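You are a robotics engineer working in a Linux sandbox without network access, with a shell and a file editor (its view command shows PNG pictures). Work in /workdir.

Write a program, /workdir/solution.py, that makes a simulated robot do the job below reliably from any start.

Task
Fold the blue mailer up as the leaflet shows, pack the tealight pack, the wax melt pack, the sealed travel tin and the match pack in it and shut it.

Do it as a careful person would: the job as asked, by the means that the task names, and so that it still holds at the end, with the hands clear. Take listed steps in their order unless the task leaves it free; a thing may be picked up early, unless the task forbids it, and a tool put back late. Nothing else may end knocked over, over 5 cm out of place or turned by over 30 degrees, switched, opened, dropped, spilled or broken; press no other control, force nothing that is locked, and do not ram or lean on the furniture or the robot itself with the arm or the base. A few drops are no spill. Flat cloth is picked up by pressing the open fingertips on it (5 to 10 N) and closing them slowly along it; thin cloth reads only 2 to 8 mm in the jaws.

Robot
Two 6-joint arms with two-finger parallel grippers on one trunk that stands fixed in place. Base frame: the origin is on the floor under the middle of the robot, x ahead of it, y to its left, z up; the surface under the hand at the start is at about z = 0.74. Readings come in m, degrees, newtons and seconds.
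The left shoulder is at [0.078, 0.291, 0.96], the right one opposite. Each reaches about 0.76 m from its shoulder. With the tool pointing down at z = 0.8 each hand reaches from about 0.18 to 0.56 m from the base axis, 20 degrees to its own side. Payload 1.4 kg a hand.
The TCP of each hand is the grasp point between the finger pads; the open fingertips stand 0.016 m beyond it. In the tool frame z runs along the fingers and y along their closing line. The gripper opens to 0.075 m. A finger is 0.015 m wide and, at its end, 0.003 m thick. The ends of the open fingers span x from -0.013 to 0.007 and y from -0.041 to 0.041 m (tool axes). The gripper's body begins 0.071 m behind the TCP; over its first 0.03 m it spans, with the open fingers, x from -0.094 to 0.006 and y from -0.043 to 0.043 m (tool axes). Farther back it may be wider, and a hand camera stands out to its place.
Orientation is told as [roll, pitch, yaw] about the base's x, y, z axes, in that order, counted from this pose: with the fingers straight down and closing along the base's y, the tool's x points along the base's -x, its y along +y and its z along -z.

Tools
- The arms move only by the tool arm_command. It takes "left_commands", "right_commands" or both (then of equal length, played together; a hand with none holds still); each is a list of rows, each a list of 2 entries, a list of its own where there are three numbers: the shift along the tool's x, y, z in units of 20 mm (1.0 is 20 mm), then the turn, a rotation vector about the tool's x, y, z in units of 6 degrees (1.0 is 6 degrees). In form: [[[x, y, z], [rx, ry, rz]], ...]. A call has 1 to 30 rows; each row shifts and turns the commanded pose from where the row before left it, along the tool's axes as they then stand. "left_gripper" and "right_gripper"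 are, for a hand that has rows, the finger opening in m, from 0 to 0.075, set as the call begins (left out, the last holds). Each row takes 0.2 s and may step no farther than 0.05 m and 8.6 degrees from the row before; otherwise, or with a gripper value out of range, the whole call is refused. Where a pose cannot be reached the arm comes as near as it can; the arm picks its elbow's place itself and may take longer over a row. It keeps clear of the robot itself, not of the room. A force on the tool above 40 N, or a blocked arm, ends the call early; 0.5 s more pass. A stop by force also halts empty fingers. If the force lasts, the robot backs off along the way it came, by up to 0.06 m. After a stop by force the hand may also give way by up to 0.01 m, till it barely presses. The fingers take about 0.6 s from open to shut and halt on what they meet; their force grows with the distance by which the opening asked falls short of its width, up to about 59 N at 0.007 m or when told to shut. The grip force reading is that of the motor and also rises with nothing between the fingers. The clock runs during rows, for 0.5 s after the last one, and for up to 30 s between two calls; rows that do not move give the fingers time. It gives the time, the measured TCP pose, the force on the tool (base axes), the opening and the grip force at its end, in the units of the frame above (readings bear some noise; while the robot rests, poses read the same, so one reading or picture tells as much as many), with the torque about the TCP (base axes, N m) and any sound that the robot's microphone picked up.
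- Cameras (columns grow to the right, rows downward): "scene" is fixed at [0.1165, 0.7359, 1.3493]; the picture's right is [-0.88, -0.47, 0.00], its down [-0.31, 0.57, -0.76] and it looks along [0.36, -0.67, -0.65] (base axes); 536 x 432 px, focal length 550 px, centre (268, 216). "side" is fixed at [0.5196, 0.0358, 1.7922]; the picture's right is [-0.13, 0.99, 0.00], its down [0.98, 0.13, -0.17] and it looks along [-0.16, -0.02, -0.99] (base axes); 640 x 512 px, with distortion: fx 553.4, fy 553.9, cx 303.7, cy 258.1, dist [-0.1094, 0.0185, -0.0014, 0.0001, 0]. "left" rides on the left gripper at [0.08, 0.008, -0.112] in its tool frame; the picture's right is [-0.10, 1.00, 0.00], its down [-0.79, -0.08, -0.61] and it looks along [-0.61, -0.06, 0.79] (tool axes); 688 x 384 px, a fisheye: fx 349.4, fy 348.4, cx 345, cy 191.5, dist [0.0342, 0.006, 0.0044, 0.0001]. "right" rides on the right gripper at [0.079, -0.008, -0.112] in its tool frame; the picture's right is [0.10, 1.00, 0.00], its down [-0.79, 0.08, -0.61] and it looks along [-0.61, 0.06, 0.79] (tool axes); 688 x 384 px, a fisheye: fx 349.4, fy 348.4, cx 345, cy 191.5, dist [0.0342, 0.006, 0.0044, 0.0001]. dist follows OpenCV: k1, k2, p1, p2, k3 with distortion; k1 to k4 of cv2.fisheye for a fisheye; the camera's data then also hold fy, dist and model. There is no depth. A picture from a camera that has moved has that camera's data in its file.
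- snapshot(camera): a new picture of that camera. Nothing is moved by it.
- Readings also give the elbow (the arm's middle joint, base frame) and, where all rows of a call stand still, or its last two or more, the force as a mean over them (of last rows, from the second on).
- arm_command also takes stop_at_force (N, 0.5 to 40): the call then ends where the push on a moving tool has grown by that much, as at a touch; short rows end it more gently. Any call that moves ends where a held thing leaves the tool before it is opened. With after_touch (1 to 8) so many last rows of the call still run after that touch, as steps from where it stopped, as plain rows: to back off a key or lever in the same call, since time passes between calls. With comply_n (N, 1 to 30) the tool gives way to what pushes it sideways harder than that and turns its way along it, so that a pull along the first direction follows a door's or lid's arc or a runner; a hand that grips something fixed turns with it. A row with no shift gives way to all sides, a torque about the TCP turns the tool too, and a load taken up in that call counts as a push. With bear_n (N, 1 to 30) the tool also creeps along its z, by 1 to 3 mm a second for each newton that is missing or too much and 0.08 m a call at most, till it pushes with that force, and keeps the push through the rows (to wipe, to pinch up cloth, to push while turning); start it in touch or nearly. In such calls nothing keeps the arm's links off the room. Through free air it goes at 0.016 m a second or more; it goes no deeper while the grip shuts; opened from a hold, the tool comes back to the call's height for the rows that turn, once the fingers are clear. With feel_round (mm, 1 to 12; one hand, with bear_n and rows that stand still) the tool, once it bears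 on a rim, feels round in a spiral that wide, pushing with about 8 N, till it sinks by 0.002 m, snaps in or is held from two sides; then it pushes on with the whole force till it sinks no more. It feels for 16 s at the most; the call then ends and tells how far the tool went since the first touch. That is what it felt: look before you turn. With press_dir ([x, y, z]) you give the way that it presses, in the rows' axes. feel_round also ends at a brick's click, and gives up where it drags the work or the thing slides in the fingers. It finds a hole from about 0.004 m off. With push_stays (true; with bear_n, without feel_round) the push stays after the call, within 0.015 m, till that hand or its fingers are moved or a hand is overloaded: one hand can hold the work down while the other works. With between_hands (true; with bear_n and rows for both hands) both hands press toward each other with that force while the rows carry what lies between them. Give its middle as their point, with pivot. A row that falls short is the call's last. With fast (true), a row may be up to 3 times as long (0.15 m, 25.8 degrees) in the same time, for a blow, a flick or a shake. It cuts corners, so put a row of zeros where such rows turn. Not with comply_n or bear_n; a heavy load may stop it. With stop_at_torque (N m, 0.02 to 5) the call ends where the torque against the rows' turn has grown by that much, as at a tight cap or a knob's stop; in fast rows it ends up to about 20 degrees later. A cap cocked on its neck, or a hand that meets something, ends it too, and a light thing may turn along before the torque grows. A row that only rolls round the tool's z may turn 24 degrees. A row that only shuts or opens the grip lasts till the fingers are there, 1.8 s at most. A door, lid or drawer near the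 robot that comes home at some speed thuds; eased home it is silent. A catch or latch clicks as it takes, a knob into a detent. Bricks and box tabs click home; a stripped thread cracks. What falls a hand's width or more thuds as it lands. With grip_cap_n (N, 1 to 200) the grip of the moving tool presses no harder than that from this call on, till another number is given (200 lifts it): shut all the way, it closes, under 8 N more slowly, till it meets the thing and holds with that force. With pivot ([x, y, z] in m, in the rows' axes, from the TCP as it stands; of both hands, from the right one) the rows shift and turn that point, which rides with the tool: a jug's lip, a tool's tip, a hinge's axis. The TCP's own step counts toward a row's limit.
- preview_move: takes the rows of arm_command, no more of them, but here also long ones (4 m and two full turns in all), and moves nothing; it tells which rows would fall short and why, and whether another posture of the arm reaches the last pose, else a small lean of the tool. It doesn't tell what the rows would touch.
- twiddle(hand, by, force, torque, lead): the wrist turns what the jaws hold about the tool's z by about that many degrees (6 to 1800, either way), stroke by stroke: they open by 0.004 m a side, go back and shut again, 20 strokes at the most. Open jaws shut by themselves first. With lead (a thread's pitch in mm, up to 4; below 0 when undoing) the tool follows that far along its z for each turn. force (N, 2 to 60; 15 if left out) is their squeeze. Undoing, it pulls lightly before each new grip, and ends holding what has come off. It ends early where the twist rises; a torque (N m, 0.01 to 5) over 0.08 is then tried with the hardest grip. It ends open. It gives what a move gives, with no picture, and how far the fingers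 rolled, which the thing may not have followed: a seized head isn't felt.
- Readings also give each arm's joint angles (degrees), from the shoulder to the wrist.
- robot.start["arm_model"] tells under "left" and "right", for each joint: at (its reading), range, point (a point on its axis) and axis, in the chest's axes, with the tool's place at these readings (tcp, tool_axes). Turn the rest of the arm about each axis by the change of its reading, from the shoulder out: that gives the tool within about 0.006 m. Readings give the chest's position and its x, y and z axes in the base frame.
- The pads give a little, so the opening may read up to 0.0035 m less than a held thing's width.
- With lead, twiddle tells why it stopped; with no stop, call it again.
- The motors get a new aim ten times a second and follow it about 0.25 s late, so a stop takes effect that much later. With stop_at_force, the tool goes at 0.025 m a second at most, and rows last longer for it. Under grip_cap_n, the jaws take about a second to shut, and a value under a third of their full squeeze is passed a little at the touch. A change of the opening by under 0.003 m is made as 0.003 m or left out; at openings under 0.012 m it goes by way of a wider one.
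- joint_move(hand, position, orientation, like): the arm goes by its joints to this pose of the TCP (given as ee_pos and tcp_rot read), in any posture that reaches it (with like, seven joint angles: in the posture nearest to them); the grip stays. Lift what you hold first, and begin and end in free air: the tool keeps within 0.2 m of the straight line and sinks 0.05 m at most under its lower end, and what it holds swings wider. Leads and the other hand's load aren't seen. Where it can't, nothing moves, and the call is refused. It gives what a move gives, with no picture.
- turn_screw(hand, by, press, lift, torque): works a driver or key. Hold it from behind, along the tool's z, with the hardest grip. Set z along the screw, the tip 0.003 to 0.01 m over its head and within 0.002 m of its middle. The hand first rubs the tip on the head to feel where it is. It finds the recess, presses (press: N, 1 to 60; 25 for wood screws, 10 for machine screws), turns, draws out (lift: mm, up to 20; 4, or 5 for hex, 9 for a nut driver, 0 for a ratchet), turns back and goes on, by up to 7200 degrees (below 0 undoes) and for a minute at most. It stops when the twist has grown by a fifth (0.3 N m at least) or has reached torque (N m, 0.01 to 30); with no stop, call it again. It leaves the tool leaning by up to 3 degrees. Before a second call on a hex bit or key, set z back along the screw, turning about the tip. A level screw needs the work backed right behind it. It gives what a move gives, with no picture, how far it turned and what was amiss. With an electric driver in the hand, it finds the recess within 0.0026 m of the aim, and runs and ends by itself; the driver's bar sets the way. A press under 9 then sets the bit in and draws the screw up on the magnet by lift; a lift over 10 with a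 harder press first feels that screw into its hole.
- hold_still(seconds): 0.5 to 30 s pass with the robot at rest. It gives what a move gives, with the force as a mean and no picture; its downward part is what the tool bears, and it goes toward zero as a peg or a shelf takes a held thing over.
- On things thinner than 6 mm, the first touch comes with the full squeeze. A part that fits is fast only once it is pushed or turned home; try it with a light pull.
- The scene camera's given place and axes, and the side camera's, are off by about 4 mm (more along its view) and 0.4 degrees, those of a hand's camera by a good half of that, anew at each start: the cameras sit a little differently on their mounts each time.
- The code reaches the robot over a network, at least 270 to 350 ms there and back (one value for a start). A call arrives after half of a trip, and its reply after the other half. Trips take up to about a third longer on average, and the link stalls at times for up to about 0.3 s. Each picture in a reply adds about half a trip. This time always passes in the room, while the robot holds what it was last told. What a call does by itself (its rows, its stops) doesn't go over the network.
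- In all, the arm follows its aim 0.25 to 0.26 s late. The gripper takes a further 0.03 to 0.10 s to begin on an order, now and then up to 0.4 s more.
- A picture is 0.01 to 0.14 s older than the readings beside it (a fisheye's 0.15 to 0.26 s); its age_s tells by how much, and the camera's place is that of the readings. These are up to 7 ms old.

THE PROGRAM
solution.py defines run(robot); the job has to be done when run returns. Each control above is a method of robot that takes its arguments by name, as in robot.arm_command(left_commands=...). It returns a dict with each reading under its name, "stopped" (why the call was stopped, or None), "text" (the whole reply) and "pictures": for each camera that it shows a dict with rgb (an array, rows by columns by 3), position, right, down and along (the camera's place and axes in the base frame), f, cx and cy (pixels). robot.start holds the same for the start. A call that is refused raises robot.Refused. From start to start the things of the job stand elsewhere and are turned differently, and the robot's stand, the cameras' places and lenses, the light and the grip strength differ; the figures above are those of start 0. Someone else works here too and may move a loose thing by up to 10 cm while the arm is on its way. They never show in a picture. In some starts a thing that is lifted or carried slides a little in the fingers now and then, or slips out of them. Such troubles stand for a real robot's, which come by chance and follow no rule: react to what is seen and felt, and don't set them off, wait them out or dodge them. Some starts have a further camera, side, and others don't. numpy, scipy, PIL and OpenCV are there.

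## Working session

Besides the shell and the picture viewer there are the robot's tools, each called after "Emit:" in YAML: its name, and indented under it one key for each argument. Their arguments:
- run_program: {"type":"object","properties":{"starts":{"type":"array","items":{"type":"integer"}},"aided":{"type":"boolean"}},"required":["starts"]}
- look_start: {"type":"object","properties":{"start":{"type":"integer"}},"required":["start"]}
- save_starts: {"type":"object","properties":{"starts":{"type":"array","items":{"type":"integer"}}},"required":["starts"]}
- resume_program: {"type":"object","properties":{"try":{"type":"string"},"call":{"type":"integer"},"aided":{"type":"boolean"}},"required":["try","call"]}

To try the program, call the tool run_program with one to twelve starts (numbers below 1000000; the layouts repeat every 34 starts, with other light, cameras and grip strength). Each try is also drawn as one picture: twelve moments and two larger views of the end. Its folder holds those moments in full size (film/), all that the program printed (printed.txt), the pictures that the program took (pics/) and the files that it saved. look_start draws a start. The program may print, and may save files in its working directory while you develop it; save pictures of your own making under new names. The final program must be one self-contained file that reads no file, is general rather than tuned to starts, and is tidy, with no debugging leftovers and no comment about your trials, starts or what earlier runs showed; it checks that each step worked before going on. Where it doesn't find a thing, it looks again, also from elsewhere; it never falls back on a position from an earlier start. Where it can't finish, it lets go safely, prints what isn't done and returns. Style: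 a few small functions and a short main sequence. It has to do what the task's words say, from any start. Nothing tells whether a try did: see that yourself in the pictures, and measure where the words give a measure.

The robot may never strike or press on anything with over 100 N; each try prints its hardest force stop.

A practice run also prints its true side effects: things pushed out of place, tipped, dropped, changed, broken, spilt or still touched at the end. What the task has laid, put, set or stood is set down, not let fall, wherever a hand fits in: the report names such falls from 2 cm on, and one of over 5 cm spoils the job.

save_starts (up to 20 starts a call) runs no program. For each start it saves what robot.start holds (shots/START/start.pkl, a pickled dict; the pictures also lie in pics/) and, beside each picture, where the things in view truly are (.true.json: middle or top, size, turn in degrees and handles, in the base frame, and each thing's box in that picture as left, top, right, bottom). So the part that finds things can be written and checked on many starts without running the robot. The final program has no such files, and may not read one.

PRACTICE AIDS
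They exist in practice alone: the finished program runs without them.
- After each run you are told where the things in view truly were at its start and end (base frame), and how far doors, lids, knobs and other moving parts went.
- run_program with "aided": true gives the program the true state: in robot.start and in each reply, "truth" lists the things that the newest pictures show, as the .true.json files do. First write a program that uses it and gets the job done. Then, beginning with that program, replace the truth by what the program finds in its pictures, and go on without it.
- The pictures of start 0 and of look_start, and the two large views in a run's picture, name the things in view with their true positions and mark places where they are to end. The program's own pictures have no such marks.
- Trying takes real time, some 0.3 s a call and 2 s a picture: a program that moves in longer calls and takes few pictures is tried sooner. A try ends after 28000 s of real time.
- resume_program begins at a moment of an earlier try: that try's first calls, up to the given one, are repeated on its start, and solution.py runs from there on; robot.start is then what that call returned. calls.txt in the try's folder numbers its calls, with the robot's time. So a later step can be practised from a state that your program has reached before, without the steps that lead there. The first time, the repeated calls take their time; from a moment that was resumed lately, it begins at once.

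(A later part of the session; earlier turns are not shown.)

Emit:
run_program:
  starts: [29,30,31,32,33,17,16,18,24,14,10,0]
  aided: true

```text
start 29: the program ran to its end; ended at 931 s after 503 calls; force stops 0; side effects: none; picture: runs/071_start29/film.png
truly, at the start (base frame, m): blue mailer middle [0.316, 0.024, 0.741], turned -106.0 degrees; tealight pack middle [0.594, 0.351, 0.749], turned -153.0 degrees; blue mailer inside top [0.32, 0.022, 0.743], turned -106.0 degrees; wax melt pack middle [0.469, 0.274, 0.749], turned -169.0 degrees; sealed travel tin middle [0.406, -0.231, 0.75], turned -178.0 degrees; match pack middle [0.39, -0.353, 0.748], turned 70.0 degrees; blue mailer right outer wall middle [0.282, -0.094, 0.741], turned to -0.0 degrees (shut 90.0, open 0.0); blue mailer left outer wall middle [0.35, 0.141, 0.741], turned to -0.0 degrees (shut 90.0, open 0.0); blue mailer right back ear middle [0.367, -0.112, 0.741], turned to 0.0 degrees (shut 90.0, open 0.0); blue mailer right wall top middle [0.273, -0.125, 0.741], turned to 0.0 degrees (shut 90.0, open 0.0); blue mailer left front ear middle [0.265, 0.159, 0.741], turned to -0.0 degrees (shut 90.0, open 0.0); blue mailer left wall top middle [0.359, 0.172, 0.741], turned to 0.0 degrees (shut 90.0, open 0.0); blue mailer right inner wall middle [0.264, -0.156, 0.741], turned to 0.0 degrees (shut 90.0, open 0.0); blue mailer front wall middle [0.232, 0.048, 0.741], turned to 0.0 degrees (shut 90.0, open 0.0); blue mailer left inner wall middle [0.368, 0.203, 0.741], turned to 0.0 degrees (shut 90.0, open 0.0); blue mailer left back ear middle [0.432, 0.111, 0.741], turned to 0.0 degrees (shut 90.0, open 0.0)
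truly, at the end (base frame, m): blue mailer middle [0.391, 0.001, 0.741], turned -89.0 degrees; blue votive cup middle [0.34, -0.51, 0.766], turned -90.0 degrees; blue mailer left wall top middle [0.39, 0.091, 0.8], turned to 80.2 degrees (shut 90.0, open 0.0); blue mailer right wall top middle [0.393, -0.089, 0.8], turned to 80.8 degrees (shut 90.0, open 0.0); white votive cup middle [0.44, -0.51, 0.766], turned -90.0 degrees; blue mailer left outer wall middle [0.39, 0.095, 0.771], turned to 89.6 degrees (shut 90.0, open 0.0); blue mailer right outer wall middle [0.393, -0.092, 0.771], turned to 89.6 degrees (shut 90.0, open 0.0); blue mailer left inner wall middle [0.39, 0.087, 0.772], turned to 99.0 degrees (shut 90.0, open 0.0); blue mailer right inner wall middle [0.392, -0.085, 0.772], turned to 98.4 degrees (shut 90.0, open 0.0); green votive cup middle [0.34, -0.61, 0.766], turned -90.0 degrees; red votive cup middle [0.44, -0.61, 0.766], turned -90.0 degrees; blue mailer front wall middle [0.332, 0.0, 0.77], turned to 89.2 degrees (shut 90.0, open 0.0); blue mailer tuck flap middle [0.335, 0.0, 0.769], turned to 88.5 degrees (shut 90.0, open 0.0); blue mailer lid middle [0.392, 0.001, 0.797], turned to 91.1 degrees (shut 90.0, open 0.0); blue mailer back wall middle [0.45, 0.002, 0.771], turned to 91.2 degrees (shut 90.0, open 0.0)
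truly, parts that move: blue mailer right outer wall turns from 90 (shut) to 0 (open) degrees: -0 at the start, -0 to 90.7 on the way, 89.6 at the end; blue mailer left outer wall turns from 90 (shut) to 0 (open) degrees: -0 at the start, -0 to 90.6 on the way, 89.6 at the end; blue mailer right back ear turns from 90 (shut) to 0 (open) degrees: 0 at the start, -50.2 to 172 on the way, 89.9 at the end; blue mailer right wall top turns from 90 (shut) to 0 (open) degrees: 0 at the start, 0 to 99 on the way, 80.8 at the end; blue mailer left front ear turns from 90 (shut) to 0 (open) degrees: -0 at the start, -30.2 to 166.7 on the way, 89.5 at the end; blue mailer left wall top turns from 90 (shut) to 0 (open) degrees: 0 at the start, 0 to 99 on the way, 80.2 at the end; blue mailer right inner wall turns from 90 (shut) to 0 (open) degrees: 0 at the start, 0 to 110.6 on the way, 98.4 at the end; blue mailer front wall turns from 90 (shut) to 0 (open) degrees: 0 at the start, 0 to 147.8 on the way, 89.2 at the end
END 925.3

start 30: the program ran to its end; ended at 896 s after 504 calls; force stops 0; side effects: none; picture: runs/071_start30/film.png
truly, at the start (base frame, m): blue mailer middle [0.452, 0.168, 0.741], turned 84.0 degrees; tealight pack middle [0.293, 0.424, 0.749], turned -20.0 degrees; blue mailer inside top [0.448, 0.168, 0.743], turned 84.0 degrees; wax melt pack middle [0.402, 0.448, 0.749], turned 103.0 degrees; sealed travel tin middle [0.352, -0.204, 0.75], turned 91.0 degrees; match pack middle [0.505, -0.139, 0.748], turned -87.0 degrees; blue mailer left lid wing middle [0.266, 0.084, 0.741], turned to 0.0 degrees (shut 90.0, open 0.0); blue mailer left back ear middle [0.353, 0.062, 0.741], turned to 0.0 degrees (shut 90.0, open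 0.0); blue mailer right lid wing middle [0.289, 0.29, 0.741], turned to 0.0 degrees (shut 90.0, open 0.0); blue mailer lid middle [0.279, 0.187, 0.741], turned to -0.0 degrees (shut 90.0, open 0.0); blue mailer back wall middle [0.365, 0.178, 0.741], turned to -0.0 degrees (shut 90.0, open 0.0); blue mailer left inner wall middle [0.432, -0.018, 0.741], turned to 0.0 degrees (shut 90.0, open 0.0); blue mailer right back ear middle [0.379, 0.293, 0.741], turned to 0.0 degrees (shut 90.0, open 0.0); blue mailer left wall top middle [0.435, 0.014, 0.741], turned to 0.0 degrees (shut 90.0, open 0.0); blue mailer left outer wall middle [0.439, 0.046, 0.741], turned to -0.0 degrees (shut 90.0, open 0.0); blue mailer tuck flap middle [0.197, 0.196, 0.741], turned to -0.0 degrees (shut 90.0, open 0.0)
truly, at the end (base frame, m): blue votive cup middle [0.34, -0.46, 0.766], turned -90.0 degrees; white votive cup middle [0.44, -0.46, 0.766], turned -90.0 degrees; blue mailer left wall top middle [0.399, 0.097, 0.8], turned to 80.4 degrees (shut 90.0, open 0.0); blue mailer right wall top middle [0.399, -0.084, 0.8], turned to 80.6 degrees (shut 90.0, open 0.0); green votive cup middle [0.34, -0.56, 0.766], turned -90.0 degrees; blue mailer left outer wall middle [0.399, 0.1, 0.771], turned to 89.6 degrees (shut 90.0, open 0.0); blue mailer left inner wall middle [0.399, 0.093, 0.772], turned to 98.8 degrees (shut 90.0, open 0.0); blue mailer left lid wing middle [0.399, 0.088, 0.776], turned to 91.8 degrees (shut 90.0, open 0.0); blue mailer right outer wall middle [0.4, -0.087, 0.771], turned to 89.6 degrees (shut 90.0, open 0.0); blue mailer right inner wall middle [0.399, -0.08, 0.772], turned to 98.6 degrees (shut 90.0, open 0.0); red votive cup middle [0.44, -0.56, 0.766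], turned -90.0 degrees; blue mailer front wall middle [0.34, 0.006, 0.77], turned to 89.2 degrees (shut 90.0, open 0.0); blue mailer lid middle [0.399, 0.006, 0.797], turned to 91.0 degrees (shut 90.0, open 0.0); blue mailer back wall middle [0.457, 0.007, 0.771], turned to 91.3 degrees (shut 90.0, open 0.0)
truly, parts that move: blue mailer left lid wing turns from 90 (shut) to 0 (open) degrees: 0 at the start, 0 to 172 on the way, 91.8 at the end; blue mailer left back ear turns from 90 (shut) to 0 (open) degrees: 0 at the start, -61.1 to 172 on the way, 89.5 at the end; blue mailer right lid wing turns from 90 (shut) to 0 (open) degrees: 0 at the start, 0 to 172 on the way, 91.7 at the end; blue mailer lid turns from 90 (shut) to 0 (open) degrees: -0 at the start, -22.1 to 91 on the way, 91 at the end; blue mailer back wall turns from 90 (shut) to 0 (open) degrees: -0 at the start, -0 to 155.7 on the way, 91.3 at the end; blue mailer left inner wall turns from 90 (shut) to 0 (open) degrees: 0 at the start, 0 to 111.2 on the way, 98.8 at the end; blue mailer right back ear turns from 90 (shut) to 0 (open) degrees: 0 at the start, -61.1 to 168.1 on the way, 89.5 at the end; blue mailer left wall top turns from 90 (shut) to 0 (open) degrees: 0 at the start, 0 to 99 on the way, 80.4 at the end
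END 891.1

start 31: the program ran to its end; ended at 922 s after 508 calls; force stops 0; side effects: none; picture: runs/071_start31/film.png
truly, at the start (base frame, m): blue mailer middle [0.341, -0.089, 0.741], turned -69.0 degrees; tealight pack middle [0.437, 0.295, 0.749], turned 21.0 degrees; blue mailer inside top [0.344, -0.088, 0.743], turned -69.0 degrees; wax melt pack middle [0.296, 0.184, 0.749], turned -72.0 degrees; sealed travel tin middle [0.397, -0.4, 0.75], turned 99.0 degrees; match pack middle [0.577, -0.253, 0.748], turned -173.0 degrees; blue mailer left inner wall middle [0.274, 0.085, 0.741], turned to 0.0 degrees (shut 90.0, open 0.0); blue mailer left wall top middle [0.285, 0.055, 0.741], turned to 0.0 degrees (shut 90.0, open 0.0); blue mailer left back ear middle [0.38, 0.05, 0.741], turned to 0.0 degrees (shut 90.0, open 0.0); blue mailer left outer wall middle [0.297, 0.025, 0.741], turned to -0.0 degrees (shut 90.0, open 0.0); blue mailer left lid wing middle [0.468, 0.07, 0.741], turned to 0.0 degrees (shut 90.0, open 0.0); blue mailer left front ear middle [0.218, -0.012, 0.741], turned to -0.0 degrees (shut 90.0, open 0.0); blue mailer back wall middle [0.423, -0.058, 0.741], turned to -0.0 degrees (shut 90.0, open 0.0); blue mailer right front ear middle [0.301, -0.229, 0.741], turned to -0.0 degrees (shut 90.0, open 0.0); blue mailer front wall middle [0.259, -0.121, 0.741], turned to 0.0 degrees (shut 90.0, open 0.0); blue mailer right outer wall middle [0.385, -0.204, 0.741], turned to -0.0 degrees (shut 90.0, open 0.0)
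truly, at the end (base frame, m): blue mailer middle [0.411, -0.007, 0.741], turned -87.0 degrees; blue mailer right wall top middle [0.415, -0.097, 0.8], turned to 81.2 degrees (shut 90.0, open 0.0); blue votive cup middle [0.34, -0.56, 0.766], turned -90.0 degrees; blue mailer right outer wall middle [0.415, -0.1, 0.771], turned to 89.6 degrees (shut 90.0, open 0.0); blue mailer left wall top middle [0.407, 0.083, 0.8], turned to 80.4 degrees (shut 90.0, open 0.0); blue mailer right inner wall middle [0.415, -0.093, 0.772], turned to 98.0 degrees (shut 90.0, open 0.0); blue mailer right lid wing middle [0.415, -0.088, 0.776], turned to 91.2 degrees (shut 90.0, open 0.0); blue mailer left outer wall middle [0.407, 0.087, 0.771], turned to 89.6 degrees (shut 90.0, open 0.0); blue mailer left inner wall middle [0.407, 0.08, 0.772], turned to 98.8 degrees (shut 90.0, open 0.0); white votive cup middle [0.44, -0.56, 0.766], turned -90.0 degrees; blue mailer front wall middle [0.352, -0.009, 0.77], turned to 89.3 degrees (shut 90.0, open 0.0); blue mailer tuck flap middle [0.355, -0.009, 0.769], turned to 88.4 degrees (shut 90.0, open 0.0); blue mailer lid middle [0.411, -0.007, 0.797], turned to 91.1 degrees (shut 90.0, open 0.0); green votive cup middle [0.34, -0.66, 0.766], turned -90.0 degrees; blue mailer back wall middle [0.469, -0.004, 0.771], turned to 91.2 degrees (shut 90.0, open 0.0); red votive cup middle [0.44, -0.66, 0.766], turned -90.0 degrees
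truly, parts that move: blue mailer left inner wall turns from 90 (shut) to 0 (open) degrees: 0 at the start, 0 to 111.2 on the way, 98.8 at the end; blue mailer left wall top turns from 90 (shut) to 0 (open) degrees: 0 at the start, 0 to 99 on the way, 80.4 at the end; blue mailer left back ear turns from 90 (shut) to 0 (open) degrees: 0 at the start, -45.2 to 172 on the way, 89.6 at the end; blue mailer left outer wall turns from 90 (shut) to 0 (open) degrees: -0 at the start, -0 to 90.6 on the way, 89.6 at the end; blue mailer left lid wing turns from 90 (shut) to 0 (open) degrees: 0 at the start, -1.5 to 172 on the way, 90.9 at the end; blue mailer left front ear turns from 90 (shut) to 0 (open) degrees: -0 at the start, -28.3 to 166.3 on the way, 89.5 at the end; blue mailer back wall turns from 90 (shut) to 0 (open) degrees: -0 at the start, -0 to 151 on the way, 91.2 at the end; blue mailer right front ear turns from 90 (shut) to 0 (open) degrees: -0 at the start, -28.3 to 166.4 on the way, 89.5 at the end
END 917.1

start 32: the program ran to its end; ended at 948 s after 510 calls; force stops 0; side effects: none; picture: runs/071_start32/film.png
truly, at the start (base frame, m): blue mailer middle [0.421, 0.066, 0.741], turned -76.0 degrees; tealight pack middle [0.406, 0.35, 0.749], turned 8.0 degrees; blue mailer inside top [0.425, 0.067, 0.743], turned -76.0 degrees; wax melt pack middle [0.667, 0.337, 0.749], turned -18.0 degrees; sealed travel tin middle [0.644, -0.295, 0.75], turned -88.0 degrees; match pack middle [0.588, -0.166, 0.748], turned -105.0 degrees; blue mailer left front ear middle [0.309, 0.158, 0.741], turned to -0.0 degrees (shut 90.0, open 0.0); blue mailer left outer wall middle [0.391, 0.185, 0.741], turned to -0.0 degrees (shut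 90.0, open 0.0); blue mailer left wall top middle [0.383, 0.217, 0.741], turned to 0.0 degrees (shut 90.0, open 0.0); blue mailer front wall middle [0.336, 0.045, 0.741], turned to 0.0 degrees (shut 90.0, open 0.0); blue mailer left inner wall middle [0.376, 0.248, 0.741], turned to 0.0 degrees (shut 90.0, open 0.0); blue votive cup middle [0.44, -0.51, 0.766], turned -90.0 degrees; blue mailer left back ear middle [0.477, 0.2, 0.741], turned to 0.0 degrees (shut 90.0, open 0.0); blue mailer back wall middle [0.506, 0.088, 0.741], turned to -0.0 degrees (shut 90.0, open 0.0); blue mailer right front ear middle [0.365, -0.067, 0.741], turned to -0.0 degrees (shut 90.0, open 0.0); green votive cup middle [0.44, -0.61, 0.766], turned -90.0 degrees
truly, at the end (base frame, m): blue mailer middle [0.402, 0.007, 0.741], turned -88.0 degrees; blue mailer left wall top middle [0.399, 0.097, 0.8], turned to 80.5 degrees (shut 90.0, open 0.0); blue votive cup middle [0.44, -0.51, 0.766], turned -90.0 degrees; blue mailer right wall top middle [0.405, -0.084, 0.8], turned to 80.5 degrees (shut 90.0, open 0.0); blue mailer left outer wall middle [0.398, 0.1, 0.771], turned to 89.6 degrees (shut 90.0, open 0.0); blue mailer right outer wall middle [0.405, -0.087, 0.771], turned to 89.6 degrees (shut 90.0, open 0.0); blue mailer left inner wall middle [0.399, 0.093, 0.772], turned to 98.6 degrees (shut 90.0, open 0.0); blue mailer right inner wall middle [0.404, -0.08, 0.772], turned to 98.7 degrees (shut 90.0, open 0.0); blue mailer right lid wing middle [0.404, -0.075, 0.776], turned to 92.4 degrees (shut 90.0, open 0.0); white votive cup middle [0.54, -0.51, 0.766], turned -90.0 degrees; green votive cup middle [0.44, -0.61, 0.766], turned -90.0 degrees; blue mailer front wall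 middle [0.342, 0.005, 0.77], turned to 89.2 degrees (shut 90.0, open 0.0); blue mailer tuck flap middle [0.345, 0.005, 0.769], turned to 88.5 degrees (shut 90.0, open 0.0); blue mailer lid middle [0.402, 0.007, 0.797], turned to 91.1 degrees (shut 90.0, open 0.0); blue mailer back wall middle [0.46, 0.008, 0.771], turned to 91.2 degrees (shut 90.0, open 0.0); red votive cup middle [0.54, -0.61, 0.766], turned -90.0 degrees
truly, parts that move: blue mailer left front ear turns from 90 (shut) to 0 (open) degrees: -0 at the start, -27.9 to 166 on the way, 89.5 at the end; blue mailer left outer wall turns from 90 (shut) to 0 (open) degrees: -0 at the start, -0 to 90.6 on the way, 89.6 at the end; blue mailer left wall top turns from 90 (shut) to 0 (open) degrees: 0 at the start, 0 to 98.6 on the way, 80.5 at the end; blue mailer front wall turns from 90 (shut) to 0 (open) degrees: 0 at the start, 0 to 146.9 on the way, 89.2 at the end; blue mailer left inner wall turns from 90 (shut) to 0 (open) degrees: 0 at the start, 0 to 110 on the way, 98.6 at the end; blue mailer left back ear turns from 90 (shut) to 0 (open) degrees: 0 at the start, -48.4 to 172 on the way, 89.5 at the end; blue mailer back wall turns from 90 (shut) to 0 (open) degrees: -0 at the start, -0 to 151.9 on the way, 91.2 at the end; blue mailer right front ear turns from 90 (shut) to 0 (open) degrees: -0 at the start, -27.9 to 166.1 on the way, 89.5 at the end
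END 942.1

start 33: the program ran to its end; ended at 931 s after 519 calls; force stops 0; side effects: none; picture: runs/071_start33/film.png
truly, at the start (base frame, m): blue mailer middle [0.382, -0.031, 0.741], turned -95.0 degrees; tealight pack middle [0.513, 0.181, 0.749], turned 111.0 degrees; blue mailer inside top [0.386, -0.032, 0.743], turned -95.0 degrees; wax melt pack middle [0.499, 0.31, 0.749], turned -130.0 degrees; sealed travel tin middle [0.462, -0.268, 0.75], turned 171.0 degrees; match pack middle [0.518, -0.418, 0.748], turned -172.0 degrees; blue mailer right wall top middle [0.368, -0.186, 0.741], turned to 0.0 degrees (shut 90.0, open 0.0); blue mailer right outer wall middle [0.371, -0.153, 0.741], turned to -0.0 degrees (shut 90.0, open 0.0); blue mailer left front ear middle [0.305, 0.092, 0.741], turned to -0.0 degrees (shut 90.0, open 0.0); blue mailer right inner wall middle [0.365, -0.217, 0.741], turned to 0.0 degrees (shut 90.0, open 0.0); blue mailer right front ear middle [0.285, -0.139, 0.741], turned to -0.0 degrees (shut 90.0, open 0.0); blue mailer left wall top middle [0.395, 0.123, 0.741], turned to 0.0 degrees (shut 90.0, open 0.0); blue mailer left outer wall middle [0.392, 0.091, 0.741], turned to -0.0 degrees (shut 90.0, open 0.0); blue mailer left inner wall middle [0.398, 0.155, 0.741], turned to 0.0 degrees (shut 90.0, open 0.0); blue mailer right back ear middle [0.458, -0.154, 0.741], turned to 0.0 degrees (shut 90.0, open 0.0); blue mailer front wall middle [0.294, -0.024, 0.741], turned to 0.0 degrees (shut 90.0, open 0.0)
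truly, at the end (base frame, m): blue mailer left wall top middle [0.399, 0.094, 0.8], turned to 80.4 degrees (shut 90.0, open 0.0); blue mailer right wall top middle [0.405, -0.086, 0.8], turned to 80.7 degrees (shut 90.0, open 0.0); blue mailer left outer wall middle [0.398, 0.098, 0.771], turned to 89.6 degrees (shut 90.0, open 0.0); blue mailer left inner wall middle [0.399, 0.09, 0.772], turned to 98.8 degrees (shut 90.0, open 0.0); blue votive cup middle [0.39, -0.56, 0.766], turned -90.0 degrees; blue mailer right outer wall middle [0.405, -0.089, 0.771], turned to 89.6 degrees (shut 90.0, open 0.0); blue mailer right inner wall middle [0.405, -0.082, 0.772], turned to 98.5 degrees (shut 90.0, open 0.0); blue mailer right lid wing middle [0.405, -0.077, 0.776], turned to 92.1 degrees (shut 90.0, open 0.0); white votive cup middle [0.49, -0.56, 0.766], turned -90.0 degrees; blue mailer front wall middle [0.342, 0.002, 0.77], turned to 89.2 degrees (shut 90.0, open 0.0); blue mailer tuck flap middle [0.345, 0.002, 0.769], turned to 88.5 degrees (shut 90.0, open 0.0); blue mailer lid middle [0.402, 0.004, 0.797], turned to 91.1 degrees (shut 90.0, open 0.0); green votive cup middle [0.39, -0.66, 0.766], turned -90.0 degrees; blue mailer back wall middle [0.46, 0.006, 0.771], turned to 91.2 degrees (shut 90.0, open 0.0); red votive cup middle [0.49, -0.66, 0.766], turned -90.0 degrees
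truly, parts that move: blue mailer right wall top turns from 90 (shut) to 0 (open) degrees: 0 at the start, 0 to 98.7 on the way, 80.7 at the end; blue mailer right outer wall turns from 90 (shut) to 0 (open) degrees: -0 at the start, -0 to 90.6 on the way, 89.6 at the end; blue mailer left front ear turns from 90 (shut) to 0 (open) degrees: -0 at the start, -31 to 166.5 on the way, 89.5 at the end; blue mailer right inner wall turns from 90 (shut) to 0 (open) degrees: 0 at the start, 0 to 110 on the way, 98.5 at the end; blue mailer right front ear turns from 90 (shut) to 0 (open) degrees: -0 at the start, -31 to 165.4 on the way, 89.5 at the end; blue mailer left wall top turns from 90 (shut) to 0 (open) degrees: 0 at the start, 0 to 99 on the way, 80.4 at the end; blue mailer left outer wall turns from 90 (shut) to 0 (open) degrees: -0 at the start, -0 to 90.6 on the way, 89.6 at the end; blue mailer left inner wall turns from 90 (shut) to 0 (open) degrees: 0 at the start, 0 to 110.9 on the way, 98.8 at the end
END 925.7

start 17: the program ran to its end; ended at 993 s after 551 calls; force stops 0; side effects: none; picture: runs/071_start17/film.png
truly, at the start (base frame, m): blue mailer middle [0.467, 0.113, 0.741], turned 143.0 degrees; tealight pack middle [0.328, 0.418, 0.749], turned -115.0 degrees; blue mailer inside top [0.465, 0.11, 0.743], turned 143.0 degrees; wax melt pack middle [0.485, 0.424, 0.749], turned -109.0 degrees; sealed travel tin middle [0.529, -0.127, 0.75], turned 118.0 degrees; match pack middle [0.51, -0.228, 0.748], turned -20.0 degrees; blue mailer right wall top middle [0.343, 0.206, 0.741], turned to 0.0 degrees (shut 90.0, open 0.0); blue mailer right inner wall middle [0.317, 0.225, 0.741], turned to 0.0 degrees (shut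 90.0, open 0.0); blue mailer right outer wall middle [0.369, 0.186, 0.741], turned to -0.0 degrees (shut 90.0, open 0.0); blue mailer right front ear middle [0.426, 0.252, 0.741], turned to -0.0 degrees (shut 90.0, open 0.0); blue votive cup middle [0.39, -0.41, 0.766], turned -90.0 degrees; blue mailer right back ear middle [0.322, 0.113, 0.741], turned to 0.0 degrees (shut 90.0, open 0.0); green votive cup middle [0.39, -0.51, 0.766], turned -90.0 degrees; blue mailer front wall middle [0.519, 0.184, 0.741], turned to 0.0 degrees (shut 90.0, open 0.0); white votive cup middle [0.49, -0.41, 0.766], turned -90.0 degrees; blue mailer back wall middle [0.415, 0.042, 0.741], turned to -0.0 degrees (shut 90.0, open 0.0)
truly, at the end (base frame, m): blue votive cup middle [0.39, -0.41, 0.766], turned -90.0 degrees; green votive cup middle [0.39, -0.51, 0.766], turned -90.0 degrees; white votive cup middle [0.49, -0.41, 0.766], turned -90.0 degrees; blue mailer left wall top middle [0.416, 0.103, 0.8], turned to 80.3 degrees (shut 90.0, open 0.0); blue mailer left outer wall middle [0.416, 0.107, 0.771], turned to 89.6 degrees (shut 90.0, open 0.0); blue mailer right wall top middle [0.414, -0.077, 0.8], turned to 80.8 degrees (shut 90.0, open 0.0); blue mailer left inner wall middle [0.416, 0.1, 0.772], turned to 98.9 degrees (shut 90.0, open 0.0); blue mailer right outer wall middle [0.414, -0.08, 0.771], turned to 89.6 degrees (shut 90.0, open 0.0); red votive cup middle [0.49, -0.51, 0.766], turned -90.0 degrees; blue mailer right inner wall middle [0.414, -0.073, 0.772], turned to 98.4 degrees (shut 90.0, open 0.0); blue mailer right lid wing middle [0.414, -0.068, 0.776], turned to 91.4 degrees (shut 90.0, open 0.0); blue mailer front wall middle [0.355, 0.014, 0.77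], turned to 89.2 degrees (shut 90.0, open 0.0); blue mailer tuck flap middle [0.358, 0.014, 0.769], turned to 88.5 degrees (shut 90.0, open 0.0); blue mailer lid middle [0.415, 0.013, 0.797], turned to 91.1 degrees (shut 90.0, open 0.0); blue mailer back wall middle [0.473, 0.013, 0.771], turned to 91.2 degrees (shut 90.0, open 0.0)
truly, parts that move: blue mailer right wall top turns from 90 (shut) to 0 (open) degrees: 0 at the start, 0 to 98.8 on the way, 80.8 at the end; blue mailer right inner wall turns from 90 (shut) to 0 (open) degrees: 0 at the start, 0 to 110.5 on the way, 98.4 at the end; blue mailer right outer wall turns from 90 (shut) to 0 (open) degrees: -0 at the start, -0 to 90.6 on the way, 89.6 at the end; blue mailer right front ear turns from 90 (shut) to 0 (open) degrees: -0 at the start, -25.8 to 165.8 on the way, 89.5 at the end; blue mailer right back ear turns from 90 (shut) to 0 (open) degrees: 0 at the start, -27.9 to 170.5 on the way, 89.7 at the end; blue mailer front wall turns from 90 (shut) to 0 (open) degrees: 0 at the start, 0 to 145.8 on the way, 89.2 at the end; blue mailer back wall turns from 90 (shut) to 0 (open) degrees: -0 at the start, -0 to 146.9 on the way, 91.2 at the end; blue mailer tuck flap turns from 90 (shut) to 0 (open) degrees: -0 at the start, -0.3 to 126.9 on the way, 88.5 at the end
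retry at 77 c48: a hand could not get to its place
END 987.6

start 16: the program ran to its end; ended at 921 s after 513 calls; force stops 0; side effects: none; picture: runs/071_start16/film.png
truly, at the start (base frame, m): blue mailer middle [0.335, 0.03, 0.741], turned -164.0 degrees; tealight pack middle [0.5, 0.22, 0.749], turned 154.0 degrees; blue mailer inside top [0.336, 0.026, 0.743], turned -164.0 degrees; wax melt pack middle [0.303, 0.316, 0.749], turned 153.0 degrees; sealed travel tin middle [0.207, -0.175, 0.75], turned 63.0 degrees; match pack middle [0.45, -0.28, 0.748], turned -137.0 degrees; blue mailer back wall middle [0.359, -0.055, 0.741], turned to -0.0 degrees (shut 90.0, open 0.0); blue mailer right lid wing middle [0.284, -0.167, 0.741], turned to 0.0 degrees (shut 90.0, open 0.0); blue mailer right back ear middle [0.247, -0.085, 0.741], turned to 0.0 degrees (shut 90.0, open 0.0); blue mailer left front ear middle [0.422, 0.146, 0.741], turned to -0.0 degrees (shut 90.0, open 0.0); blue mailer lid middle [0.383, -0.138, 0.741], turned to -0.0 degrees (shut 90.0, open 0.0); blue mailer front wall middle [0.31, 0.114, 0.741], turned to 0.0 degrees (shut 90.0, open 0.0); blue mailer right outer wall middle [0.217, -0.004, 0.741], turned to -0.0 degrees (shut 90.0, open 0.0); blue mailer left outer wall middle [0.452, 0.064, 0.741], turned to -0.0 degrees (shut 90.0, open 0.0); blue mailer tuck flap middle [0.406, -0.217, 0.741], turned to -0.0 degrees (shut 90.0, open 0.0); blue mailer right wall top middle [0.186, -0.013, 0.741], turned to 0.0 degrees (shut 90.0, open 0.0)
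truly, at the end (base frame, m): blue votive cup middle [0.29, -0.51, 0.766], turned -90.0 degrees; white votive cup middle [0.39, -0.51, 0.766], turned -90.0 degrees; blue mailer left wall top middle [0.426, 0.096, 0.8], turned to 80.9 degrees (shut 90.0, open 0.0); blue mailer right wall top middle [0.423, -0.085, 0.8], turned to 80.4 degrees (shut 90.0, open 0.0); blue mailer left outer wall middle [0.427, 0.099, 0.771], turned to 89.6 degrees (shut 90.0, open 0.0); blue mailer left inner wall middle [0.426, 0.092, 0.772], turned to 98.3 degrees (shut 90.0, open 0.0); blue mailer right outer wall middle [0.423, -0.088, 0.771], turned to 89.6 degrees (shut 90.0, open 0.0); blue mailer right inner wall middle [0.423, -0.081, 0.772], turned to 98.8 degrees (shut 90.0, open 0.0); green votive cup middle [0.29, -0.61, 0.766], turned -90.0 degrees; red votive cup middle [0.39, -0.61, 0.766], turned -90.0 degrees; blue mailer front wall middle [0.366, 0.007, 0.77], turned to 89.2 degrees (shut 90.0, open 0.0); blue mailer lid middle [0.425, 0.006, 0.797], turned to 91.1 degrees (shut 90.0, open 0.0); blue mailer back wall middle [0.483, 0.005, 0.771], turned to 91.2 degrees (shut 90.0, open 0.0)
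truly, parts that move: blue mailer back wall turns from 90 (shut) to 0 (open) degrees: -0 at the start, -0 to 149 on the way, 91.2 at the end; blue mailer right lid wing turns from 90 (shut) to 0 (open) degrees: 0 at the start, 0 to 172 on the way, 92.2 at the end; blue mailer right back ear turns from 90 (shut) to 0 (open) degrees: 0 at the start, -37.2 to 171.1 on the way, 89.5 at the end; blue mailer left front ear turns from 90 (shut) to 0 (open) degrees: -0 at the start, -29.6 to 166.2 on the way, 89.5 at the end; blue mailer lid turns from 90 (shut) to 0 (open) degrees: -0 at the start, -11.9 to 91.1 on the way, 91.1 at the end; blue mailer front wall turns from 90 (shut) to 0 (open) degrees: 0 at the start, 0 to 147.5 on the way, 89.2 at the end; blue mailer right outer wall turns from 90 (shut) to 0 (open) degrees: -0 at the start, -0 to 90.6 on the way, 89.6 at the end; blue mailer left outer wall turns from 90 (shut) to 0 (open) degrees: -0 at the start, -0 to 90.6 on the way, 89.6 at the end
END 916.5

start 18: the program ran to its end; ended at 424 s after 229 calls; force stops 1, the hardest at 40 N; side effects: none; picture: runs/071_start18/film.png
truly, at the start (base frame, m): blue mailer middle [0.344, 0.045, 0.741], turned 42.0 degrees; tealight pack middle [0.3, 0.426, 0.749], turned 59.0 degrees; blue mailer inside top [0.342, 0.048, 0.743], turned 42.0 degrees; wax melt pack middle [0.381, 0.293, 0.749], turned -101.0 degrees; sealed travel tin middle [0.248, -0.209, 0.75], turned -7.0 degrees; match pack middle [0.459, -0.222, 0.748], turned -156.0 degrees; blue mailer right back ear middle [0.373, 0.187, 0.741], turned to 0.0 degrees (shut 90.0, open 0.0); blue mailer right lid wing middle [0.304, 0.245, 0.741], turned to 0.0 degrees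 (shut 90.0, open 0.0); blue mailer back wall middle [0.286, 0.111, 0.741], turned to -0.0 degrees (shut 90.0, open 0.0); blue mailer right outer wall middle [0.436, 0.127, 0.741], turned to -0.0 degrees (shut 90.0, open 0.0); blue mailer right wall top middle [0.46, 0.149, 0.741], turned to 0.0 degrees (shut 90.0, open 0.0); blue mailer lid middle [0.228, 0.175, 0.741], turned to -0.0 degrees (shut 90.0, open 0.0); blue mailer left outer wall middle [0.253, -0.037, 0.741], turned to -0.0 degrees (shut 90.0, open 0.0); blue mailer left wall top middle [0.229, -0.058, 0.741], turned to 0.0 degrees (shut 90.0, open 0.0); blue mailer left front ear middle [0.316, -0.097, 0.741], turned to -0.0 degrees (shut 90.0, open 0.0); blue mailer left inner wall middle [0.205, -0.079, 0.741], turned to 0.0 degrees (shut 90.0, open 0.0)
truly, at the end (base frame, m): blue mailer middle [0.322, -0.045, 0.741], turned -4.0 degrees; tealight pack middle [0.3, 0.426, 0.749], turned 59.0 degrees; blue mailer inside top [0.322, -0.041, 0.743], turned -4.0 degrees; wax melt pack middle [0.438, 0.324, 0.749], turned 0.0 degrees; sealed travel tin middle [0.343, -0.3, 0.75], turned -15.0 degrees; match pack middle [0.439, -0.303, 0.748], turned 180.0 degrees; blue votive cup middle [0.29, -0.46, 0.766], turned -90.0 degrees; white votive cup middle [0.39, -0.46, 0.766], turned -90.0 degrees; blue mailer front wall middle [0.317, -0.131, 0.752], turned to 22.0 degrees (shut 90.0, open 0.0); blue mailer tuck flap middle [0.329, 0.065, 0.933], turned to 0.6 degrees (shut 90.0, open 0.0); blue mailer left front ear middle [0.201, -0.123, 0.752], turned to 0.0 degrees (shut 90.0, open 0.0); green votive cup middle [0.29, -0.56, 0.766], turned -90.0 degrees; blue mailer left lid wing middle [0.225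, 0.05, 0.854], turned to 0.0 degrees (shut 90.0, open 0.0); blue mailer lid middle [0.328, 0.044, 0.853], turned to -0.7 degrees (shut 90.0, open 0.0); blue mailer right front ear middle [0.433, -0.137, 0.752], turned to -0.0 degrees (shut 90.0, open 0.0); red votive cup middle [0.39, -0.56, 0.766], turned -90.0 degrees
truly, parts that move: blue mailer right back ear turns from 90 (shut) to 0 (open) degrees: 0 at the start, -33.6 to 0 on the way, -12.1 at the end; blue mailer right lid wing turns from 90 (shut) to 0 (open) degrees: 0 at the start, 0 to 0 on the way, 0 at the end; blue mailer back wall turns from 90 (shut) to 0 (open) degrees: -0 at the start, -0 to 148.2 on the way, 75.4 at the end; blue mailer right outer wall turns from 90 (shut) to 0 (open) degrees: -0 at the start, -0 to 0.7 on the way, 0.6 at the end; blue mailer right wall top turns from 90 (shut) to 0 (open) degrees: 0 at the start, 0 to 0 on the way, -0 at the end; blue mailer lid turns from 90 (shut) to 0 (open) degrees: -0 at the start, -9.6 to 33.1 on the way, -0.7 at the end; blue mailer left outer wall turns from 90 (shut) to 0 (open) degrees: -0 at the start, -0.2 to 0.9 on the way, 0.8 at the end; blue mailer left wall top turns from 90 (shut) to 0 (open) degrees: 0 at the start, 0 to 0 on the way, -0 at the end
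retry at 251 c137: a hand could not get to its place
retry at 300 c163: a hand could not get to its place
retry at 350 c189: a hand could not get to its place
retry at 400 c215: a hand could not get to its place
FAILED in raise_front at 422.5 a hand could not get to its place

start 24: the program ran to its end; ended at 915 s after 501 calls; force stops 0; side effects: none; picture: runs/071_start24/film.png
truly, at the start (base frame, m): blue mailer middle [0.361, 0.126, 0.741], turned -79.0 degrees; tealight pack middle [0.409, 0.443, 0.749], turned 90.0 degrees; blue mailer inside top [0.365, 0.127, 0.743], turned -79.0 degrees; wax melt pack middle [0.562, 0.382, 0.749], turned -36.0 degrees; sealed travel tin middle [0.437, -0.214, 0.75], turned -43.0 degrees; match pack middle [0.516, -0.064, 0.748], turned -24.0 degrees; blue mailer right front ear middle [0.298, -0.004, 0.741], turned to -0.0 degrees (shut 90.0, open 0.0); blue mailer right wall top middle [0.391, -0.026, 0.741], turned to 0.0 degrees (shut 90.0, open 0.0); blue mailer right inner wall middle [0.397, -0.057, 0.741], turned to 0.0 degrees (shut 90.0, open 0.0); blue mailer right outer wall middle [0.385, 0.006, 0.741], turned to -0.0 degrees (shut 90.0, open 0.0); blue mailer front wall middle [0.275, 0.109, 0.741], turned to 0.0 degrees (shut 90.0, open 0.0); blue mailer right back ear middle [0.468, 0.029, 0.741], turned to 0.0 degrees (shut 90.0, open 0.0); blue mailer back wall middle [0.448, 0.143, 0.741], turned to -0.0 degrees (shut 90.0, open 0.0); blue mailer left front ear middle [0.254, 0.224, 0.741], turned to -0.0 degrees (shut 90.0, open 0.0); blue mailer left inner wall middle [0.326, 0.309, 0.741], turned to 0.0 degrees (shut 90.0, open 0.0); blue mailer right lid wing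 middle [0.553, 0.058, 0.741], turned to 0.0 degrees (shut 90.0, open 0.0)
truly, at the end (base frame, m): blue votive cup middle [0.39, -0.41, 0.766], turned -90.0 degrees; green votive cup middle [0.39, -0.51, 0.766], turned -90.0 degrees; white votive cup middle [0.49, -0.41, 0.766], turned -90.0 degrees; blue mailer left wall top middle [0.415, 0.092, 0.8], turned to 79.9 degrees (shut 90.0, open 0.0); blue mailer right wall top middle [0.415, -0.088, 0.8], turned to 80.9 degrees (shut 90.0, open 0.0); blue mailer left outer wall middle [0.415, 0.095, 0.771], turned to 89.6 degrees (shut 90.0, open 0.0); blue mailer right outer wall middle [0.415, -0.092, 0.771], turned to 89.6 degrees (shut 90.0, open 0.0); blue mailer left inner wall middle [0.415, 0.088, 0.772], turned to 99.3 degrees (shut 90.0, open 0.0); blue mailer right inner wall middle [0.415, -0.085, 0.772], turned to 98.3 degrees (shut 90.0, open 0.0); red votive cup middle [0.49, -0.51, 0.766], turned -90.0 degrees; blue mailer front wall middle [0.356, 0.002, 0.77], turned to 89.2 degrees (shut 90.0, open 0.0); blue mailer lid middle [0.415, 0.002, 0.797], turned to 91.1 degrees (shut 90.0, open 0.0); blue mailer back wall middle [0.473, 0.002, 0.771], turned to 91.2 degrees (shut 90.0, open 0.0)
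truly, parts that move: blue mailer right front ear turns from 90 (shut) to 0 (open) degrees: -0 at the start, -26.2 to 166.3 on the way, 89.5 at the end; blue mailer right wall top turns from 90 (shut) to 0 (open) degrees: 0 at the start, 0 to 99.1 on the way, 80.9 at the end; blue mailer right inner wall turns from 90 (shut) to 0 (open) degrees: 0 at the start, 0 to 110.5 on the way, 98.3 at the end; blue mailer right outer wall turns from 90 (shut) to 0 (open) degrees: -0 at the start, -0 to 90.6 on the way, 89.6 at the end; blue mailer front wall turns from 90 (shut) to 0 (open) degrees: 0 at the start, 0 to 146 on the way, 89.2 at the end; blue mailer right back ear turns from 90 (shut) to 0 (open) degrees: 0 at the start, -46.6 to 170.2 on the way, 89.5 at the end; blue mailer back wall turns from 90 (shut) to 0 (open) degrees: -0 at the start, -0 to 151.4 on the way, 91.2 at the end; blue mailer left front ear turns from 90 (shut) to 0 (open) degrees: -0 at the start, -26.2 to 166.4 on the way, 89.5 at the end
END 910.2

start 14: the program ran to its end; ended at 911 s after 521 calls; force stops 0; side effects: none; picture: runs/071_start14/film.png
truly, at the start (base frame, m): blue mailer middle [0.435, -0.082, 0.741], turned 2.0 degrees; tealight pack middle [0.445, 0.307, 0.749], turned 145.0 degrees; blue mailer inside top [0.435, -0.078, 0.743], turned 2.0 degrees; wax melt pack middle [0.692, 0.286, 0.749], turned -147.0 degrees; sealed travel tin middle [0.583, -0.344, 0.75], turned 106.0 degrees; match pack middle [0.487, -0.296, 0.748], turned 131.0 degrees; blue votive cup middle [0.39, -0.51, 0.766], turned -90.0 degrees; green votive cup middle [0.39, -0.61, 0.766], turned -90.0 degrees; white votive cup middle [0.49, -0.51, 0.766], turned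 -90.0 degrees; red votive cup middle [0.49, -0.61, 0.766], turned -90.0 degrees; blue mailer left lid wing middle [0.325, 0.09, 0.741], turned to 0.0 degrees (shut 90.0, open 0.0); blue mailer left back ear middle [0.316, 0.001, 0.741], turned to 0.0 degrees (shut 90.0, open 0.0); blue mailer lid middle [0.429, 0.093, 0.741], turned to -0.0 degrees (shut 90.0, open 0.0); blue mailer left inner wall middle [0.249, -0.089, 0.741], turned to -0.0 degrees (shut 90.0, open 0.0); blue mailer left wall top middle [0.281, -0.088, 0.741], turned to -0.0 degrees (shut 90.0, open 0.0); blue mailer tuck flap middle [0.426, 0.175, 0.741], turned to -0.0 degrees (shut 90.0, open 0.0)
truly, at the end (base frame, m): blue mailer middle [0.401, 0.004, 0.741], turned -89.0 degrees; blue votive cup middle [0.39, -0.51, 0.766], turned -90.0 degrees; blue mailer left wall top middle [0.401, 0.094, 0.8], turned to 80.1 degrees (shut 90.0, open 0.0); blue mailer right wall top middle [0.402, -0.086, 0.8], turned to 81.0 degrees (shut 90.0, open 0.0); blue mailer left outer wall middle [0.401, 0.097, 0.771], turned to 89.6 degrees (shut 90.0, open 0.0); blue mailer left inner wall middle [0.401, 0.09, 0.772], turned to 99.1 degrees (shut 90.0, open 0.0); blue mailer right outer wall middle [0.402, -0.09, 0.771], turned to 89.6 degrees (shut 90.0, open 0.0); blue mailer right inner wall middle [0.402, -0.082, 0.772], turned to 98.2 degrees (shut 90.0, open 0.0); blue mailer right lid wing middle [0.402, -0.078, 0.776], turned to 91.0 degrees (shut 90.0, open 0.0); white votive cup middle [0.49, -0.51, 0.766], turned -90.0 degrees; green votive cup middle [0.39, -0.61, 0.766], turned -90.0 degrees; blue mailer front wall middle [0.342, 0.003, 0.77], turned to 89.1 degrees (shut 90.0, open 0.0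); blue mailer tuck flap middle [0.345, 0.003, 0.769], turned to 88.6 degrees (shut 90.0, open 0.0); blue mailer lid middle [0.402, 0.004, 0.797], turned to 91.0 degrees (shut 90.0, open 0.0); red votive cup middle [0.49, -0.61, 0.766], turned -90.0 degrees; blue mailer back wall middle [0.46, 0.004, 0.771], turned to 91.3 degrees (shut 90.0, open 0.0)
truly, parts that move: blue mailer left lid wing turns from 90 (shut) to 0 (open) degrees: 0 at the start, -0.8 to 172 on the way, 91.5 at the end; blue mailer left back ear turns from 90 (shut) to 0 (open) degrees: 0 at the start, -57.7 to 170.9 on the way, 89.5 at the end; blue mailer lid turns from 90 (shut) to 0 (open) degrees: -0 at the start, -20.5 to 91 on the way, 91 at the end; blue mailer left inner wall turns from 90 (shut) to 0 (open) degrees: -0 at the start, -0 to 111.5 on the way, 99.1 at the end; blue mailer left wall top turns from 90 (shut) to 0 (open) degrees: -0 at the start, -0 to 99 on the way, 80.1 at the end; blue mailer tuck flap turns from 90 (shut) to 0 (open) degrees: -0 at the start, -0 to 128.5 on the way, 88.6 at the end; blue mailer left front ear turns from 90 (shut) to 0 (open) degrees: -0 at the start, -21.3 to 166.7 on the way, 89.5 at the end; blue mailer front wall turns from 90 (shut) to 0 (open) degrees: 0 at the start, 0 to 144.2 on the way, 89.1 at the end
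END 906.7

start 10: the program ran to its end; ended at 874 s after 499 calls; force stops 0; side effects: none; picture: runs/071_start10/film.png
truly, at the start (base frame, m): blue mailer middle [0.482, 0.005, 0.741], turned -178.0 degrees; tealight pack middle [0.348, 0.245, 0.749], turned 92.0 degrees; blue mailer inside top [0.483, 0.001, 0.743], turned -178.0 degrees; wax melt pack middle [0.483, 0.232, 0.749], turned -18.0 degrees; sealed travel tin middle [0.334, -0.394, 0.75], turned 42.0 degrees; match pack middle [0.428, -0.357, 0.748], turned 165.0 degrees; blue mailer right front ear middle [0.363, 0.087, 0.741], turned to -0.0 degrees (shut 90.0, open 0.0); blue mailer right wall top middle [0.328, -0.001, 0.741], turned to 0.0 degrees (shut 90.0, open 0.0); blue mailer right inner wall middle [0.296, -0.002, 0.741], turned to 0.0 degrees (shut 90.0, open 0.0); blue mailer right outer wall middle [0.36, 0.0, 0.741], turned to -0.0 degrees (shut 90.0, open 0.0); blue mailer right lid wing middle [0.386, -0.175, 0.741], turned to 0.0 degrees (shut 90.0, open 0.0); blue mailer right back ear middle [0.37, -0.086, 0.741], turned to 0.0 degrees (shut 90.0, open 0.0); blue mailer front wall middle [0.479, 0.093, 0.741], turned to 0.0 degrees (shut 90.0, open 0.0); blue mailer lid middle [0.49, -0.169, 0.741], turned to -0.0 degrees (shut 90.0, open 0.0); blue mailer back wall middle [0.486, -0.083, 0.741], turned to -0.0 degrees (shut 90.0, open 0.0); blue mailer tuck flap middle [0.493, -0.252, 0.741], turned to -0.0 degrees (shut 90.0, open 0.0)
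truly, at the end (base frame, m): blue mailer left wall top middle [0.415, 0.107, 0.8], turned to 80.3 degrees (shut 90.0, open 0.0); blue mailer left outer wall middle [0.415, 0.11, 0.771], turned to 89.6 degrees (shut 90.0, open 0.0); blue mailer left inner wall middle [0.414, 0.103, 0.772], turned to 98.9 degrees (shut 90.0, open 0.0); blue mailer right wall top middle [0.402, -0.073, 0.8], turned to 80.3 degrees (shut 90.0, open 0.0); blue votive cup middle [0.39, -0.56, 0.766], turned -90.0 degrees; blue mailer right outer wall middle [0.402, -0.076, 0.771], turned to 89.6 degrees (shut 90.0, open 0.0); blue mailer right inner wall middle [0.402, -0.069, 0.772], turned to 98.9 degrees (shut 90.0, open 0.0); blue mailer right lid wing middle [0.402, -0.065, 0.776], turned to 90.8 degrees (shut 90.0, open 0.0); white votive cup middle [0.49, -0.56, 0.766], turned -90.0 degrees; blue mailer front wall middle [0.349, 0.021, 0.77], turned to 89.1 degrees (shut 90.0, open 0.0); blue mailer tuck flap middle [0.352, 0.021, 0.769], turned to 88.5 degrees (shut 90.0, open 0.0); blue mailer lid middle [0.409, 0.017, 0.797], turned to 91.0 degrees (shut 90.0, open 0.0); green votive cup middle [0.39, -0.66, 0.766], turned -90.0 degrees; blue mailer back wall middle [0.467, 0.013, 0.771], turned to 91.3 degrees (shut 90.0, open 0.0); red votive cup middle [0.49, -0.66, 0.766], turned -90.0 degrees
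truly, parts that move: blue mailer right front ear turns from 90 (shut) to 0 (open) degrees: -0 at the start, -26.2 to 165.6 on the way, 89.5 at the end; blue mailer right wall top turns from 90 (shut) to 0 (open) degrees: 0 at the start, 0 to 98.3 on the way, 80.3 at the end; blue mailer right inner wall turns from 90 (shut) to 0 (open) degrees: 0 at the start, 0 to 111.1 on the way, 98.9 at the end; blue mailer right outer wall turns from 90 (shut) to 0 (open) degrees: -0 at the start, -0 to 90.6 on the way, 89.6 at the end; blue mailer right lid wing turns from 90 (shut) to 0 (open) degrees: 0 at the start, 0 to 172 on the way, 90.8 at the end; blue mailer right back ear turns from 90 (shut) to 0 (open) degrees: 0 at the start, -27.9 to 172 on the way, 89.5 at the end; blue mailer front wall turns from 90 (shut) to 0 (open) degrees: 0 at the start, 0 to 146.1 on the way, 89.1 at the end; blue mailer lid turns from 90 (shut) to 0 (open) degrees: -0 at the start, -9.5 to 91 on the way, 91 at the end
END 869.7

start 0: the program ran to its end; ended at 858 s after 492 calls; force stops 0; side effects: none; picture: runs/071_start0/film.png
truly, at the start (base frame, m): blue mailer middle [0.363, 0.011, 0.741], turned -43.0 degrees; tealight pack middle [0.249, 0.328, 0.749], turned -103.0 degrees; blue mailer inside top [0.365, 0.014, 0.743], turned -43.0 degrees; wax melt pack middle [0.353, 0.337, 0.749], turned 24.0 degrees; sealed travel tin middle [0.365, -0.22, 0.75], turned 72.0 degrees; match pack middle [0.401, -0.306, 0.748], turned -26.0 degrees; blue mailer front wall middle [0.303, -0.053, 0.741], turned to 0.0 degrees (shut 90.0, open 0.0); blue mailer right front ear middle [0.389, -0.131, 0.741], turned to -0.0 degrees (shut 90.0, open 0.0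); blue mailer right outer wall middle [0.452, -0.072, 0.741], turned to -0.0 degrees (shut 90.0, open 0.0); blue mailer left front ear middle [0.219, 0.027, 0.741], turned to -0.0 degrees (shut 90.0, open 0.0); blue mailer left back ear middle [0.337, 0.154, 0.741], turned to 0.0 degrees (shut 90.0, open 0.0); blue mailer left wall top middle [0.249, 0.117, 0.741], turned to 0.0 degrees (shut 90.0, open 0.0); blue mailer left inner wall middle [0.226, 0.139, 0.741], turned to 0.0 degrees (shut 90.0, open 0.0); blue mailer left outer wall middle [0.273, 0.095, 0.741], turned to -0.0 degrees (shut 90.0, open 0.0); blue mailer right wall top middle [0.476, -0.094, 0.741], turned to 0.0 degrees (shut 90.0, open 0.0); blue mailer right inner wall middle [0.499, -0.116, 0.741], turned to 0.0 degrees (shut 90.0, open 0.0)
truly, at the end (base frame, m): blue votive cup middle [0.34, -0.46, 0.766], turned -90.0 degrees; white votive cup middle [0.44, -0.46, 0.766], turned -90.0 degrees; blue mailer left wall top middle [0.399, 0.091, 0.8], turned to 80.0 degrees (shut 90.0, open 0.0); green votive cup middle [0.34, -0.56, 0.766], turned -90.0 degrees; blue mailer right wall top middle [0.397, -0.09, 0.8], turned to 86.4 degrees (shut 90.0, open 0.0); blue mailer left outer wall middle [0.399, 0.094, 0.771], turned to 89.6 degrees (shut 90.0, open 0.0); blue mailer right outer wall middle [0.397, -0.093, 0.771], turned to 89.5 degrees (shut 90.0, open 0.0); blue mailer left inner wall middle [0.399, 0.087, 0.772], turned to 99.2 degrees (shut 90.0, open 0.0); blue mailer right inner wall middle [0.398, -0.086, 0.771], turned to 92.9 degrees (shut 90.0, open 0.0); blue mailer right lid wing middle [0.397, -0.081, 0.776], turned to 91.4 degrees (shut 90.0, open 0.0); red votive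 cup middle [0.44, -0.56, 0.766], turned -90.0 degrees; blue mailer front wall middle [0.339, 0.001, 0.77], turned to 89.1 degrees (shut 90.0, open 0.0); blue mailer lid middle [0.398, 0.0, 0.797], turned to 91.0 degrees (shut 90.0, open 0.0); blue mailer back wall middle [0.456, 0.0, 0.771], turned to 91.3 degrees (shut 90.0, open 0.0)
truly, parts that move: blue mailer front wall turns from 90 (shut) to 0 (open) degrees: 0 at the start, 0 to 147.2 on the way, 89.1 at the end; blue mailer right front ear turns from 90 (shut) to 0 (open) degrees: -0 at the start, -28.4 to 166.8 on the way, 89.5 at the end; blue mailer right outer wall turns from 90 (shut) to 0 (open) degrees: -0 at the start, -0 to 90.6 on the way, 89.5 at the end; blue mailer left front ear turns from 90 (shut) to 0 (open) degrees: -0 at the start, -28.4 to 166.6 on the way, 89.5 at the end; blue mailer left back ear turns from 90 (shut) to 0 (open) degrees: 0 at the start, -55.4 to 172 on the way, 89.5 at the end; blue mailer left wall top turns from 90 (shut) to 0 (open) degrees: 0 at the start, 0 to 99 on the way, 80 at the end; blue mailer left inner wall turns from 90 (shut) to 0 (open) degrees: 0 at the start, 0 to 111.3 on the way, 99.2 at the end; blue mailer left outer wall turns from 90 (shut) to 0 (open) degrees: -0 at the start, -0 to 90.6 on the way, 89.6 at the end
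END 853.5
```

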